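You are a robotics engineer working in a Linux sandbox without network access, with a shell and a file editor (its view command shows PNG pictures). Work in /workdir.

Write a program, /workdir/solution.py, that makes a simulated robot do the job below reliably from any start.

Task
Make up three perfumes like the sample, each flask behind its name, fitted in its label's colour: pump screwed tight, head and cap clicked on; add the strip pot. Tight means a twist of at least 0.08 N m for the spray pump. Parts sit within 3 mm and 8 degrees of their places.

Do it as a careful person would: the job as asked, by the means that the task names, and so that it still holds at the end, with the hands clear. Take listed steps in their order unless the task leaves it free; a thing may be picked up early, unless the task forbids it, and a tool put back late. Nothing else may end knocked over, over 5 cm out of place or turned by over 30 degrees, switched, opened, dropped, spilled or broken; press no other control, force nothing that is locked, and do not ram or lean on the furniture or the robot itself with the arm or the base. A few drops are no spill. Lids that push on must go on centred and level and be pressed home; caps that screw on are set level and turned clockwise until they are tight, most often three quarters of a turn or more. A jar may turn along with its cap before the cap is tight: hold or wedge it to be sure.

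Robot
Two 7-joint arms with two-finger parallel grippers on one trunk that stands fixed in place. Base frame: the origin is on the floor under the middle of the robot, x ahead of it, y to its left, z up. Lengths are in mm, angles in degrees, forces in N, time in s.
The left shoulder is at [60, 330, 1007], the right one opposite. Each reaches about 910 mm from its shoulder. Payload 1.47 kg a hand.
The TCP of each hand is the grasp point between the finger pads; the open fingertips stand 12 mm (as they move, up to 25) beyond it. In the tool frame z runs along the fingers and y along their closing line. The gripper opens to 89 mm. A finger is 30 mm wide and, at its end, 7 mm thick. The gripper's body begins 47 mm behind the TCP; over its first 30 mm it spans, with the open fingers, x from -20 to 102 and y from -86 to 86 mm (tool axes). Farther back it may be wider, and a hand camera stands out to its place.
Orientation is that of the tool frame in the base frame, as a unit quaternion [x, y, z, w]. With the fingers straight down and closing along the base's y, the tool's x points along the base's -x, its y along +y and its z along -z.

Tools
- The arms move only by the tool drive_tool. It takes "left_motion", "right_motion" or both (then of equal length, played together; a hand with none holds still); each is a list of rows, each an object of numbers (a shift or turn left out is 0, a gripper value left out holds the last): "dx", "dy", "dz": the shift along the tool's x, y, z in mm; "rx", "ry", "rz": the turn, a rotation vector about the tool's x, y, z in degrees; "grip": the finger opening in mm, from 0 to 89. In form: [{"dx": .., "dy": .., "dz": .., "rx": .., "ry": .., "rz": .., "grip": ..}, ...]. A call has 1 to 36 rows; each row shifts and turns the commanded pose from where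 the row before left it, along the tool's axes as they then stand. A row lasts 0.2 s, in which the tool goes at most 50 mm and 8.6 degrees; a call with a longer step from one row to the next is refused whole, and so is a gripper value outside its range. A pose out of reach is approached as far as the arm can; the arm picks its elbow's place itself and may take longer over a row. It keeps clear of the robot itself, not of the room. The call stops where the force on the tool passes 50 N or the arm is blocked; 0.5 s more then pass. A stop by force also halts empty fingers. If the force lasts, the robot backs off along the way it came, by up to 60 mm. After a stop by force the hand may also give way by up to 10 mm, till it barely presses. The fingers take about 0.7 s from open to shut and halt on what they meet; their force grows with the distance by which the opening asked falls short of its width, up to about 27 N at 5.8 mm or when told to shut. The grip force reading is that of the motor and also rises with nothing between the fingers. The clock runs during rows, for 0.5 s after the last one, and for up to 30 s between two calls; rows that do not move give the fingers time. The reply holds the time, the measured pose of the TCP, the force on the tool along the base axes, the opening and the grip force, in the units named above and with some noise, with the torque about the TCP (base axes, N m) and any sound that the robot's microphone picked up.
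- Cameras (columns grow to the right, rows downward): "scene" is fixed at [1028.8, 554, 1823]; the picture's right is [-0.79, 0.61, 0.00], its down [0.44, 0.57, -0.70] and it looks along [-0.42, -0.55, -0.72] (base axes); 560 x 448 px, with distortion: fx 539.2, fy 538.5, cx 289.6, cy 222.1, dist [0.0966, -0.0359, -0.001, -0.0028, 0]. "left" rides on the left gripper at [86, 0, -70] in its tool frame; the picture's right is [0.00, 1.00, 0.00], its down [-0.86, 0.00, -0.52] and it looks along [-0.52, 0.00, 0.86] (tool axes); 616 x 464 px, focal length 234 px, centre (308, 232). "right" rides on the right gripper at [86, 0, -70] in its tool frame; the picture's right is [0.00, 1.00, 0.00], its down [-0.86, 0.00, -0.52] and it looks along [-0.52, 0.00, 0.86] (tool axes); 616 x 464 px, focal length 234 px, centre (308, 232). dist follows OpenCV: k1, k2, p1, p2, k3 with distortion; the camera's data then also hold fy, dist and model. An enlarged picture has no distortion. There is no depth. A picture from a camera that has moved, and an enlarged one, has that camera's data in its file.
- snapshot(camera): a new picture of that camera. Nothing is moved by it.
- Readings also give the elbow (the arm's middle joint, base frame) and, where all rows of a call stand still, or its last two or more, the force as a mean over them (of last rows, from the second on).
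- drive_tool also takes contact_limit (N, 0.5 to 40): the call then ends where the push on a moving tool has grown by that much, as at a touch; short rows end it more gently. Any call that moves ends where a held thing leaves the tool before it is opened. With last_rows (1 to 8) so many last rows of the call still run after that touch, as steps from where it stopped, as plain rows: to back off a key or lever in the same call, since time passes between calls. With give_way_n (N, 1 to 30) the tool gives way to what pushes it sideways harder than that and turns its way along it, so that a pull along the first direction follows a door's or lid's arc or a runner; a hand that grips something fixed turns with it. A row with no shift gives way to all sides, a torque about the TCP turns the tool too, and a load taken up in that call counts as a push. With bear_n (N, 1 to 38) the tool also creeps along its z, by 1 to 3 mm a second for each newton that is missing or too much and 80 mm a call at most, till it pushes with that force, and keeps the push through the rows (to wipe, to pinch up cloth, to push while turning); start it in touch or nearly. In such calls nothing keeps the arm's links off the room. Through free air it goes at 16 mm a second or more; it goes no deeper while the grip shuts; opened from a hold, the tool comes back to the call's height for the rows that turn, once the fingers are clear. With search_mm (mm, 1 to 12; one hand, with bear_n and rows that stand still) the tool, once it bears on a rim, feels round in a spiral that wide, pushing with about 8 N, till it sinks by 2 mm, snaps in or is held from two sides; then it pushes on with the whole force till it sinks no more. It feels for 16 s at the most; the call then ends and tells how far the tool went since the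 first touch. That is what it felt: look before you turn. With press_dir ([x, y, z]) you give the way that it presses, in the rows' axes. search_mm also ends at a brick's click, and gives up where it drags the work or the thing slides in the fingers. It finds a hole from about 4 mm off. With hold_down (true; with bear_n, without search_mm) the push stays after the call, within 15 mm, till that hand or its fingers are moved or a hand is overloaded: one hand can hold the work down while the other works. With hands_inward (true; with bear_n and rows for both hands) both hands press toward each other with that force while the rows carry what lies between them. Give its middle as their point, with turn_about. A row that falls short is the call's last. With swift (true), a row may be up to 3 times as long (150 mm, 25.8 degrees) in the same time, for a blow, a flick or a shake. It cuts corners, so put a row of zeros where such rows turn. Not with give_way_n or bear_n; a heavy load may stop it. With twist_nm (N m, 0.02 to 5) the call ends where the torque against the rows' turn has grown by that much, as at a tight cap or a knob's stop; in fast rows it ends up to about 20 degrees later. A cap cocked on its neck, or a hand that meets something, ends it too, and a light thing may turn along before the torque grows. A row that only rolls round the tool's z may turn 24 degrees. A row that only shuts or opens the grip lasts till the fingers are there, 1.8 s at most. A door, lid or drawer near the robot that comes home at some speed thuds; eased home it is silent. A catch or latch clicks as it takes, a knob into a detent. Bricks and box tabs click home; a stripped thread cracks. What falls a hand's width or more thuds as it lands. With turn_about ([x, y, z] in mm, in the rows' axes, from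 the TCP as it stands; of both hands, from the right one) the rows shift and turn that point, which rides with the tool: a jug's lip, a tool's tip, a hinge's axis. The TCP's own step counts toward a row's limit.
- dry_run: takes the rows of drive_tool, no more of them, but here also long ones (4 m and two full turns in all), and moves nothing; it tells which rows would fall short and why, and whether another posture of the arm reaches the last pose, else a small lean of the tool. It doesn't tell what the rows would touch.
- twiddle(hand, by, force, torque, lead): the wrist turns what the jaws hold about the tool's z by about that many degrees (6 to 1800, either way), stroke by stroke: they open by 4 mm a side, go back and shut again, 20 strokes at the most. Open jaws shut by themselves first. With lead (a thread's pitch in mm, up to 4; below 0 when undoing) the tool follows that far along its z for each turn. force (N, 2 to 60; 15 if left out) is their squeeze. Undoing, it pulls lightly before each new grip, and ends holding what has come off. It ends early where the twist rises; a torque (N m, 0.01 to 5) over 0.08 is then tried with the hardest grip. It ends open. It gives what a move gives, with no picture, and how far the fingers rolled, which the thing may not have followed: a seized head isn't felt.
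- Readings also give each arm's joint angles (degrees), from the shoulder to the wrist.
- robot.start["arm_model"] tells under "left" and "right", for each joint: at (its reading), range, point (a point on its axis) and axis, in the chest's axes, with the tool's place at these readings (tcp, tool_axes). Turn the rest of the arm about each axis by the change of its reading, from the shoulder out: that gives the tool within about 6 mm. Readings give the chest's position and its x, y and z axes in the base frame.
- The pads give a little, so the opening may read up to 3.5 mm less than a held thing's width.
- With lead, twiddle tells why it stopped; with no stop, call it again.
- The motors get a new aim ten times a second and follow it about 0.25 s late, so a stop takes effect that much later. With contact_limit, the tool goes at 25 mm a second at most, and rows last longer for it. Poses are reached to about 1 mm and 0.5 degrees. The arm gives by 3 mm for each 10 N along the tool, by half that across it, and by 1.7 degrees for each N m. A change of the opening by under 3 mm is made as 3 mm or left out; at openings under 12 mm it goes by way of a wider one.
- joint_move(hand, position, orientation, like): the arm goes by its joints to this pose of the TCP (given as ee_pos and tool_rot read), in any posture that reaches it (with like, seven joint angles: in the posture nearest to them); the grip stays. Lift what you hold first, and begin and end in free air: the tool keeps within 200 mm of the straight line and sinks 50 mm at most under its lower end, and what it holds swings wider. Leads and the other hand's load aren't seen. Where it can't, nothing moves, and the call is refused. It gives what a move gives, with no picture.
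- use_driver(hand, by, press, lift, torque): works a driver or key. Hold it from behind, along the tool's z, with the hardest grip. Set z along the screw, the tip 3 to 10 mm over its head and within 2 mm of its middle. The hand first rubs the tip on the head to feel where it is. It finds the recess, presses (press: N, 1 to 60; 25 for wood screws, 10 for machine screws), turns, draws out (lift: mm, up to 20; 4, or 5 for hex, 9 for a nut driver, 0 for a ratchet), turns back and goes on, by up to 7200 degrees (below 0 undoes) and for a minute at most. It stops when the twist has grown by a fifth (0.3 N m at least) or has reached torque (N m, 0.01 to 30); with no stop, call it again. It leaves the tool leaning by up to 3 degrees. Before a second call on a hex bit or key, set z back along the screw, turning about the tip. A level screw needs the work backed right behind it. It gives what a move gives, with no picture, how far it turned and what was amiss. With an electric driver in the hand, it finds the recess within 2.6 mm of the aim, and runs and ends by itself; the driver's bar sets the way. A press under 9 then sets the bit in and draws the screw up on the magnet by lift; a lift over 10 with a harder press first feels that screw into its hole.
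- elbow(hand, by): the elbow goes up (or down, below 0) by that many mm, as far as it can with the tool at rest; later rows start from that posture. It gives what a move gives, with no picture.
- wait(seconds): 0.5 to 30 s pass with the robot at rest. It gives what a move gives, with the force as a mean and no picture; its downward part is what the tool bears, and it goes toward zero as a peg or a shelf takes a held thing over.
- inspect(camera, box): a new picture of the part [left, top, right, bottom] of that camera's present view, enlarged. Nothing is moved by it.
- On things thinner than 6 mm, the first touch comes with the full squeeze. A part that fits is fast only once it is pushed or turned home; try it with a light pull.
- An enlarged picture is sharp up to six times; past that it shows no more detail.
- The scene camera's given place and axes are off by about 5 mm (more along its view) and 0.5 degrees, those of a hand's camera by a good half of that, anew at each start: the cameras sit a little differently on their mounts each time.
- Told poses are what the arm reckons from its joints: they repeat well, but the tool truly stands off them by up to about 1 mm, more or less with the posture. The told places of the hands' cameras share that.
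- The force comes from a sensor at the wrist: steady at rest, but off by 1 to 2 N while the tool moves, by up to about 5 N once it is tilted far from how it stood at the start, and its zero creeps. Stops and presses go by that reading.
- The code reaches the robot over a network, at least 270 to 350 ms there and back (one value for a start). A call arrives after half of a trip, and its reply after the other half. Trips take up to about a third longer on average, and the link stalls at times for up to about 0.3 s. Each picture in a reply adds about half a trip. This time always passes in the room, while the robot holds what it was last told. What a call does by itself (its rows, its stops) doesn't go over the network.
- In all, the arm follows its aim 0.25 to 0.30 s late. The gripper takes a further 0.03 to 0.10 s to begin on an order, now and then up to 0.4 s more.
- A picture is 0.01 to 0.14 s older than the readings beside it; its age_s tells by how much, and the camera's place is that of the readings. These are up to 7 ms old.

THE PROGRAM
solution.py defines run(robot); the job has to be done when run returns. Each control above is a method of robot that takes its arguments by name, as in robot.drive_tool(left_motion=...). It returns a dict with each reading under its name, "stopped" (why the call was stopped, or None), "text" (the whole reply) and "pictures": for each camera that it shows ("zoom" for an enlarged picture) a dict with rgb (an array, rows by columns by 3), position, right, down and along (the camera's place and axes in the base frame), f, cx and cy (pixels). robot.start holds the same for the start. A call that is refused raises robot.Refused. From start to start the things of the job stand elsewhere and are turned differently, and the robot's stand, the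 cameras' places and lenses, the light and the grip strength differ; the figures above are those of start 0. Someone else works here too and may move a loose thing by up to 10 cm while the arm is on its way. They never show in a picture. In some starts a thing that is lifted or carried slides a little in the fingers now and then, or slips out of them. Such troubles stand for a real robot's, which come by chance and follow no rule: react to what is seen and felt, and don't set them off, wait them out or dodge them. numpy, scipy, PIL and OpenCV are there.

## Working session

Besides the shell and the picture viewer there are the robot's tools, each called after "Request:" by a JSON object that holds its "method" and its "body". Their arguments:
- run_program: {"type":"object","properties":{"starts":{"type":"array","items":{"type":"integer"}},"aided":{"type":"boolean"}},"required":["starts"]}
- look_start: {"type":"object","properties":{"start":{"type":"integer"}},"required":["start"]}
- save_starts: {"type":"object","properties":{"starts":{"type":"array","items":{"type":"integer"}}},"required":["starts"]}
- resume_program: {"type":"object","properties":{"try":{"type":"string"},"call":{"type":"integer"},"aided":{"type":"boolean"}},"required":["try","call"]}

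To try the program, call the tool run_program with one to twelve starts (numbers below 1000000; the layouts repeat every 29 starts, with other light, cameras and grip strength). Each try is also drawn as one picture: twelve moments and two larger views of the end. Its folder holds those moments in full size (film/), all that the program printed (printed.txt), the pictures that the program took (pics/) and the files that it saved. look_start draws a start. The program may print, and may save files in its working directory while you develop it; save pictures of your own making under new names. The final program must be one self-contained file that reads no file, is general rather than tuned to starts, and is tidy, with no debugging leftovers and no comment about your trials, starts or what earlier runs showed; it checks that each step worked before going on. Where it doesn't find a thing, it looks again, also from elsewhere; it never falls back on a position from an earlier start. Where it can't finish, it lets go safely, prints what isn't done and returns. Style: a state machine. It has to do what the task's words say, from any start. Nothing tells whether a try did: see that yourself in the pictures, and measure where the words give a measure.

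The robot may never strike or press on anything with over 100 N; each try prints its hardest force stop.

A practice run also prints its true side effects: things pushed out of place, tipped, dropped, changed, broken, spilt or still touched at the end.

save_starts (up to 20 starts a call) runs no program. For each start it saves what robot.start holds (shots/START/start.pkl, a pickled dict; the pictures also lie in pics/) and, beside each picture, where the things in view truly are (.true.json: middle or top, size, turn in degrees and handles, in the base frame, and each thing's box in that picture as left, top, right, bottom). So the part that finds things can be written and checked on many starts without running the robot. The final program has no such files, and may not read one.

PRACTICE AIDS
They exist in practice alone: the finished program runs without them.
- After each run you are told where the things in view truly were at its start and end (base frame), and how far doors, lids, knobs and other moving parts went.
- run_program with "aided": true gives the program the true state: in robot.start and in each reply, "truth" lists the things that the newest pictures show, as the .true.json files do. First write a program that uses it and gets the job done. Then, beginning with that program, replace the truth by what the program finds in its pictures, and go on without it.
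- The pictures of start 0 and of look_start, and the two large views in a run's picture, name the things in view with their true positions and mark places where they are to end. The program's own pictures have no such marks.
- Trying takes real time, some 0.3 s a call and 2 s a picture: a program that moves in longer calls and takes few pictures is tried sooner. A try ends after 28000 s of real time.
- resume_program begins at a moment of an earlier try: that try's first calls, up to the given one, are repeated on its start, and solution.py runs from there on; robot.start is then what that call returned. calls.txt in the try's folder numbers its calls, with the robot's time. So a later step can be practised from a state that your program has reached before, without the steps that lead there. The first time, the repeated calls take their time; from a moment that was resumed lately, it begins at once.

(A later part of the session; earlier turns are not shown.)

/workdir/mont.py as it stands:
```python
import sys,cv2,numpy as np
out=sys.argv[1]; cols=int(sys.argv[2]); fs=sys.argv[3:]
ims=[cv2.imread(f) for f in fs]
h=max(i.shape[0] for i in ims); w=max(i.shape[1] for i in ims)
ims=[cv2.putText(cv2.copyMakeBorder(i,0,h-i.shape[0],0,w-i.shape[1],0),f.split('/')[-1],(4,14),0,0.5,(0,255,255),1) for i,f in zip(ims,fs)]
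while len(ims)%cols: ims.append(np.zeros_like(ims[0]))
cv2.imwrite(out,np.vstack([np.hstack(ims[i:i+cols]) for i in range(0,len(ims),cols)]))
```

```bash
cd /workdir/dev; cat p4_things.py p2_view.py
```

```text
# ---------------------------------------------------------------- the parts

@dataclass
class Piece:
    """A convex piece of a part. Its paint is "own" for the part's colour, or None if hard to see."""
    paint: str
    radius: float
    corners: np.ndarray


def turned(paint, *profile):
    """A round piece from the (height, radius) points of its profile."""
    rings = [circle(Z * z, radius, 28 if radius > 5 else 10)[0] for z, radius in profile]
    return Piece(paint, max(radius for _, radius in profile), np.vstack(rings))


def rounded_block(half, radius):
    ball = unit(np.array([p for p in itertools.product((-1, 0, 1), repeat=3) if any(p)], float))
    inner = corners_of([radius - half, half - radius])
    corners = [c + radius * b for c in inner for b in ball if (b * c >= 0).all()]
    return Piece("own", half.min(), np.array(corners))


@dataclass
class Shape:
    """A kind of part, about the middle of the body that it is held by, with z along its axis."""
    half: np.ndarray
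    pieces: list
    round: bool = True

    @cached_property
    def corners(self):
        return np.vstack([piece.corners for piece in self.pieces])


SHAPES = {
    "flask": Shape(vec(13, 19, 26), [rounded_block(vec(13, 19, 26), 3.0),
                                     turned(None, (26, 7.4), (37, 7.4))], round=False),
    "pump": Shape(vec(10.7, 10.7, 7), [turned("own", (-7, 10.7), (6.3, 10.7), (7, 10)),
                                       turned("own", (7, 6), (10.3, 5.8)),
                                       turned("white", (10.3, 2), (17, 2)),
                                       turned("white", (-7, 3.8), (-13, 3.8), (-17, 1.5)),
                                       turned("white", (-17, 1.5), (-50, 1.5))]),
    "head": Shape(vec(6.9, 6.9, 6), [turned("own", (-6, 6.9), (5.3, 6.9), (6, 6.2))]),
    "cap": Shape(vec(14.4, 14.4, 18), [turned("own", (-18, 14.4), (16.8, 14.4), (18, 13.2))]),
    "pot": Shape(vec(15, 15, 25), [turned("own", (-25, 14), (-24, 15), (25, 15)),
                                   turned("white", (25, 6.8), (58, 7.8))]),
    "sample": Shape(vec(13, 19, 26), [rounded_block(vec(13, 19, 26), 3.0),
                                      turned(None, (26, 14.4), (63, 14.4))], round=False)}
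LYING, END_FOR_END = rot(Y * 90), Pose(np.zeros(3), rot(X * 180))


@dataclass(eq=False)
class Part:
    """A thing of the job. Hints tell where it may be, decoys where it is not, misses how a hand failed."""
    kind: str
    paint: str
    name: str
    pose: Pose = None
    hints: list = field(default_factory=list)
    decoys: list = field(default_factory=list)
    misses: list = field(default_factory=list)

    @property
    def shape(self):
        return SHAPES[self.kind]

    @property
    def standing(self):
        return abs(self.pose.R[2, 2]) > 0.7

    @property
    def bodies(self):
        """The corners of each piece where it is now."""
        return [self.pose(piece.corners) for piece in self.shape.pieces]

    def paint_of(self, piece):
        return self.paint if piece.paint == "own" else piece.paint

    def mirrors(self, pose):
        """Glossy sides that stand upright mirror the ground; then only the top face is distinct."""
        return self.paint in ("black", "gold") and abs(pose.R[2, 2]) > 0.9

    def outline(self, view, pose, spacing, top_only=False):
        """For each piece, the points and tangents (own frame) of its outline against the background."""
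        hulls = []
        for piece in self.shape.pieces:
            corners = piece.corners
            if top_only and piece.paint == "own":
                rise = corners[:, 2] * np.sign(pose.R[2, 2])
                corners = corners[rise > rise.max() - 1.5]
            pixels = view.project(pose(corners))
            order = cv2.convexHull(pixels.astype(np.float32), clockwise=True, returnPoints=False)[:, 0]
            order = np.append(order, order[0])
            hulls.append((piece, corners[order], pixels[order]))
        scale, outlines = view.scale(pose.p), []
        for piece, ring, pixels in hulls:
            run = np.r_[0, np.cumsum(np.linalg.norm(np.diff(pixels, axis=0), axis=1))]
            marks = np.arange(0.5 * spacing * scale, run[-1], spacing * scale)
            side = np.searchsorted(run, marks) - 1
            tangents = ring[side + 1] - ring[side]
            points = ring[side] + tangents * ((marks - run[side]) / (run[side + 1] - run[side]))[:, None]
            spots, bare = view.project(pose(points)), np.ones(len(points), bool)
            for other, _, polygon in hulls:
                behind = top_only and other.corners[:, 2].max() < piece.corners[:, 2].min()
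                if other is not piece and not behind:
                    normals = unit(np.diff(polygon, axis=0))[:, ::-1] * [-1, 1]
                    bare &= (spots @ normals.T - (polygon[:-1] * normals).sum(1)).max(1) > 0.8 * scale
            if piece.paint and bare.any():
                outlines.append((piece, points[bare], unit(tangents[bare])))
        return outlines

    def in_sight(self, view, pose):
        """The share of the part's body that nothing known hides."""
        points = pose(self.shape.pieces[0].corners)
        return view.shows(view.project(points), points[:, 2] + 2).mean()

    def likeness(self, views, pose, shifts=np.zeros((1, 3)), slack=1.0):
        """How well the pictures show this part at the pose, from 0 to 1, for each shift of it."""
        spacing = self.shape.half[0] / 5 * max(1.0, slack / 1.5)
        views = [view for view in views if view.lookup(view.free, view.project(pose.p + shifts)).any()]
        scores = []
        for top_only in {False, self.mirrors(pose)}:
            sums = {"own": np.zeros((2, len(shifts))), "white": np.zeros((2, len(shifts)))}
            for view in views:
                for piece, points, tangents in self.outline(view, pose, spacing, top_only):
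                    merit, seen = self.support(view, piece, pose, points, tangents, shifts, slack)
                    sums[piece.paint] += np.array([(merit * seen).sum(1), seen.sum(1)]) * spacing
            (own, length), (white, white_length) = sums.values()
            scores.append(own / np.maximum(length, 5 * self.shape.half[0])
                          * (0.6 + 0.4 * (white + 30) / (white_length + 30)))
        return np.max(scores, 0)

    def support(self, view, piece, pose, points, tangents, shifts, slack):
        """For each shift and outline point: how like the piece's edge it looks, and if it is in sight."""
        scale = view.scale(pose.p)
        pixels, normals = view.across(pose(points), tangents @ pose.R.T)
        pixels = pixels + (view.project(pose.p + shifts) - view.project(pose.p))[:, None]
        gap, radius = max(slack * scale, 2.0), piece.radius * scale
        depths = (-0.8 * radius, -0.45 * radius, -min(gap, radius), gap, gap + 2.5 * scale)
        probes = np.stack([pixels + normals * depth for depth in depths])
        paint = view.lookup(view.paints[self.paint_of(piece)], probes)
        inside, outside = 0.65 * paint[:3].max(0) + 0.35 * paint[:3].mean(0), paint[3:].mean(0)
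        tones = view.lookup(view.tones, probes[2:4])
        step = np.linalg.norm((tones[0] - tones[1]) * TONE_WEIGHTS, axis=2)
        edge = np.minimum(np.maximum(step / 0.15, 1.3 * (paint[2] - paint[3])), 1)
        if self.paint == "pink":
            # The pot may lie on a cloth of a deeper pink, and its white strips on the white table.
            paler = np.clip((tones[1, ..., 0] - tones[0, ..., 0]) / 0.035, 0, 1)
            edge, outside = np.maximum(edge, paler), outside * (1 - paler) * (piece.paint == "own")
        merit = np.sqrt(inside) * (0.1 + 0.9 * edge) * (1 - 0.8 * outside)
        return merit, view.shows(probes[3], pose(points)[:, 2] + shifts[:, 2:] + 2)

    def fitted(self, views, pose, spread, reaches, axes=np.eye(3)):
        """The pose nearby at which the part's outline lies on the pictures' edges."""
        def edges_of(view, at):
            outline = self.outline(view, at, self.shape.half[0] / 9, self.mirrors(at))
            return [(self.paint_of(piece), points, tangents) for piece, points, tangents in outline]
        return fit_edges(views, pose, edges_of, spread, reaches, axes)

    def tilted_in_grip(self, views, held):
        """The held part's pose in the tool frame, tilted as it shows in views against different ground."""
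        view = views[0]
        own, white = (np.min([v.paints[paint] for v in views], 0) / 255 - 0.3 for paint in (self.paint, "white"))
        evidence = np.float32(np.dstack([own, 3 * white]) * (view.free > 0)[..., None])[::2, ::2]
        play = round(8 * view.scale(view.tool(held.p)))

        def match(tilted):
            pose, drawn = view.tool @ tilted, np.zeros_like(view.free)
            for piece in sorted(self.shape.pieces, key=lambda piece: view.scale(pose(piece.corners.mean(0)))):
                fill_hull(drawn, view.project(pose(piece.corners)), 1 if piece.paint == "own" else 2)
            pattern = np.float32(drawn[play:-play:2, play:-play:2, None] == (1, 2))
            return cv2.matchTemplate(evidence, pattern, cv2.TM_CCORR).max()

        forward = unit(np.cross(Y, held.R[:, 2]))
        level = rot(forward * (90 - angle_between(Y, held.R[:, 2]))) @ held.R
        return max((Pose(held.p, rot(Y * pitch) @ rot(forward * side) @ level)
                    for pitch in range(-44, 45, 2) for side in range(-8, 9, 2)), key=match)

    def base_likeness(self, views, pose, end):
        """How much an end looks like the lower one; one that is out of sight gets a middling value.

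        The lower end of a head or a cap is hollow and looks uneven; that of a flask has no neck.
        """
        half, standing = self.shape.half, bool(abs(pose.R[2, 2]) > 0.7)
        if self.kind == "flask":
            neck = pose(circle(Z * end * (half[2] + 6), 3)[0])
            return 1 - np.mean([view.lookup(view.paints[self.paint], view.project(neck)) for view in views])
        facing = [end * unit(view.camera.p - pose(Z * end * half[2])) @ pose.R[:, 2] for view in views]
        if max(facing) < 0.25:
            return 0.13 if standing else 0.3
        view, shares = views[np.argmax(facing)], (0.1, 0.3, 0.5, 0.72) + (0.8,) * standing
        rings = np.vstack([circle(Z * end * half[2], share * half[0])[0] for share in shares])
        return view.lookup(view.tones, view.project(pose(rings)))[:, 2].std()

    def right_way_round(self, views, pose):
        """The pose, or the same end for end, as the pictures show it."""
        if self.kind in ("head", "cap") or self.kind == "flask" and (abs(pose.R[2, 2]) < 0.7 or len(views) > 1):
            top, bottom = (self.base_likeness(views, pose, end) for end in (1, -1))
            note("ends", self, top, bottom)
            if top > bottom:
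                return pose @ END_FOR_END
        return pose

# ---------------------------------------------------------------- pictures

# Each paint is a stretch in log colour (red over green, yellow over blue) with a spread.
PAINTS = {"mat": ((-0.125, -0.27), (-0.09, -0.21), 0.018),
          "blue glass": ((-0.23, -0.25), (-0.12, -0.09), 0.018),
          "pink glass": ((0.30, 0.02), (0.55, 0.12), 0.035),
          "yellow glass": ((0.07, 0.36), (0.15, 0.62), 0.022),
          "green glass": ((-0.30, 0.02), (-0.10, 0.36), 0.040),
          "wood": ((0.10, 0.26), (0.19, 0.44), 0.022),
          "gold": ((0.14, 0.55), (0.42, 1.50), 0.035),
          "red": ((0.70, 0.32), (1.90, 0.80), 0.070),
          "pink": ((0.13, 0.04), (0.19, 0.06), 0.022),
          "grey": ((-0.02, -0.04), (0.02, 0.05), 0.025),
          "tinged": ((0.03, 0.02), (0.13, 0.22), 0.030)}
TONE_WEIGHTS = np.float32([1.0, 0.8, 0.3])


def fill_hull(image, pixels, value):
    if len(pixels):
        hull = cv2.convexHull(np.round(np.clip(pixels, -20000, 20000)).astype(np.int32))
        cv2.fillConvexPoly(image, hull, float(value))


class View:
    """A picture of a hand's camera with the place it was taken from."""

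    def __init__(self, picture, tcp, opening, mount, white):
        self.f, self.centre = picture["f"], vec(picture["cx"], picture["cy"]) - 0.5
        axes = np.array([picture["right"], picture["down"], picture["along"]], float).T
        self.told = Pose(np.array(picture["position"], float), Rotation.from_matrix(axes).as_matrix())
        self.tool = Pose(tcp.p, Rotation.from_matrix(axes @ CAMERA.R.T).as_matrix())
        self.opening, self.white = opening, white
        self.smooth = cv2.GaussianBlur(picture["rgb"].astype(np.float32), (0, 0), 0.8)
        self.sight = None
        self.remount(mount)

    def remount(self, mount):
        """Corrects the told place by a shift and a turn in the camera's axes."""
        self.camera = self.told @ Pose(mount[:3], rot(mount[3:]))

    def project(self, points):
        q = (points - self.camera.p) @ self.camera.R
        return self.f * q[..., :2] / np.maximum(q[..., 2:], 1.0) + self.centre

    def scale(self, point):
        """Pixels to the mm at that point."""
        return self.f / max((point - self.camera.p) @ self.camera.R[:, 2], 1.0)

    def lookup(self, image, pixels):
        """Values of an image at pixels of any shape; zero outside it. Bytes stand for 0 to 1."""
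        flat = pixels.reshape(-1, 2).astype(np.float32)
        padded = np.concatenate([flat, np.zeros((256 - len(flat) % 256, 2), np.float32)])
        values = cv2.remap(image, padded.reshape(-1, 256, 2), None, cv2.INTER_LINEAR)
        values = values.reshape(len(padded), -1)[:len(flat)].reshape(pixels.shape[:-1] + image.shape[2:])
        return values / np.float32(255) if image.dtype == np.uint8 else values

    @cached_property
    def free(self):
        """An image that is set where the fingers are not in the way."""
        mask = np.full(self.smooth.shape[:2], 255, np.uint8)
        fingers, knuckles, body = hand_boxes(self.opening)
        for box in fingers + knuckles + body[:1]:
            fill_hull(mask, self.project(self.tool(corners_of(box))), 0)
        return cv2.erode(mask, np.ones((7, 7)), borderValue=0)

    def hide_behind(self, tops, bodies=()):
        """Notes for each pixel how far below the camera it sees, past level faces and convex bodies."""
        self.sight = np.full(self.free.shape, 2000, np.float32)
        for top in sorted(tops, key=lambda corners: corners[0, 2]):
            fill_hull(self.sight, self.project(top), self.camera.p[2] - top[0, 2])
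        for corners in bodies:
            fill_hull(self.sight, self.project(corners[self.camera.inverse()(corners)[:, 2] > 5]), 0)
        self.sight *= self.free > 0

    def shows(self, pixels, heights):
        return self.lookup(self.sight, pixels) > self.camera.p[2] - heights - 2.5

    @cached_property
    def tones(self):
        """The picture as log colour: red over green, yellow over blue, and brightness. Glare stays white."""
        mix = np.float32([[1, 0.5, 1 / 3], [-1, 0.5, 1 / 3], [0, -1, 1 / 3]])
        white = np.float32(self.white)
        return np.log(np.minimum(self.smooth / white, 250 / white.max()) + 0.02) @ mix

    @cached_property
    def paints(self):
        """For each paint, an image of how likely each pixel is of it."""
        hue, light = self.tones[..., :2], self.tones[..., 2]
        grain = (0.006 * np.exp(-light)) ** 2
        likely = {}
        for name, (start, end, spread) in PAINTS.items():
            offset, run = hue - np.float32(start), np.float32(end) - np.float32(start)
            offset -= np.clip(offset @ run / (run @ run), 0, 1)[..., None] * run
            likely[name] = (1 + (offset ** 2).sum(2) / (spread ** 2 + grain) / 6) ** -4
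        # Glossy black takes a warm tinge from the light and from wood nearby.
        tinged = 3 * likely.pop("tinged") * np.clip((-1.1 - light) / 0.3, 0, 1)
        total = sum(likely.values()) + 0.001
        paints = {name: image / total for name, image in likely.items()}
        paints["gold"], paints["yellow glass"] = (
            paints["gold"] + 0.7 * paints["yellow glass"],
            paints["yellow glass"] + 0.6 * (paints["gold"] + paints["wood"]))
        paints["black"] = (likely["grey"] * np.clip((-0.55 - light) / 0.5, 0, 1) + tinged) / (total + tinged)
        paints["white"] = paints["grey"] * np.clip((light + 1.35) / 0.5, 0, 1)
        return {name: cv2.convertScaleAbs(image, alpha=255) for name, image in paints.items()}

    def across(self, points, tangents):
        """The pixels of points on an anticlockwise outline, and its outward normals."""
        pixels = self.project(points)
        return pixels, unit(self.project(points + 0.1 * tangents) - pixels)[:, ::-1] * [-1, 1]

    def nearest_edges(self, pixels, normals, reach, paint=None):
        """The strongest edge within reach along each normal (with the paint behind it), and if any."""
        offsets = np.arange(-reach - 1.5, reach + 1.51, 0.5)
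        lines = pixels[:, None] + normals[:, None] * offsets[:, None]
        along = normals[:, None, ::-1] * [1, -1]

        def profile(image, shift=0.0):
            return np.mean([self.lookup(image, lines + shift * normals[:, None] + k * along)
                            for k in (-1.5, 0, 1.5)], 0)

        values = profile(self.smooth) / 120 if paint is None else profile(self.tones) * TONE_WEIGHTS
        slope = np.linalg.norm(values[:, 4:] - values[:, :-4], axis=2)
        merit = slope
        if paint is not None:
            inner, outer = (profile(self.paints[paint], shift)[:, 2:-2] for shift in (-3, 3))
            merit = np.minimum(slope, 0.1 + 0.2 * slope) * (inner + 0.1) * (1.3 - outer)
        peaks = (slope[:, 1:-1] >= slope[:, :-2]) & (slope[:, 1:-1] >= slope[:, 2:])
        best = (merit[:, 1:-1] * peaks).argmax(1) + 1
        left, peak, right = (slope[np.arange(len(best)), best + k] for k in (-1, 0, 1))
        shift = offsets[best + 2] + np.clip((left - right) / np.minimum(left - 2 * peak + right, -1e-6) / 4, -.5, .5)
        edges = pixels + normals * shift[:, None]
        found = peaks.any(1) & (peak > (0.1 if paint is None else 0.025))
        for end in (0, -1):
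            found &= self.lookup(self.free, lines[:, end]) > 0.99
        return edges, found
```

```bash
cd /workdir/runs/056_start291/pics; python3 /workdir/mont.py /workdir/v/m.png 4 215_zoom.png 222_zoom.png 299_zoom.png 302_zoom.png 305_zoom.png 308_zoom.png 318_zoom.png 343_zoom.png 672_zoom.png 675_zoom.png 678_zoom.png 682_zoom.png; python3 -c "
import cv2; i=cv2.imread('/workdir/v/m.png'); cv2.imwrite('/workdir/v/m.png',cv2.resize(i,None,fx=.7,fy=.7,interpolation=cv2.INTER_AREA))"
```

```text
(no output)
```

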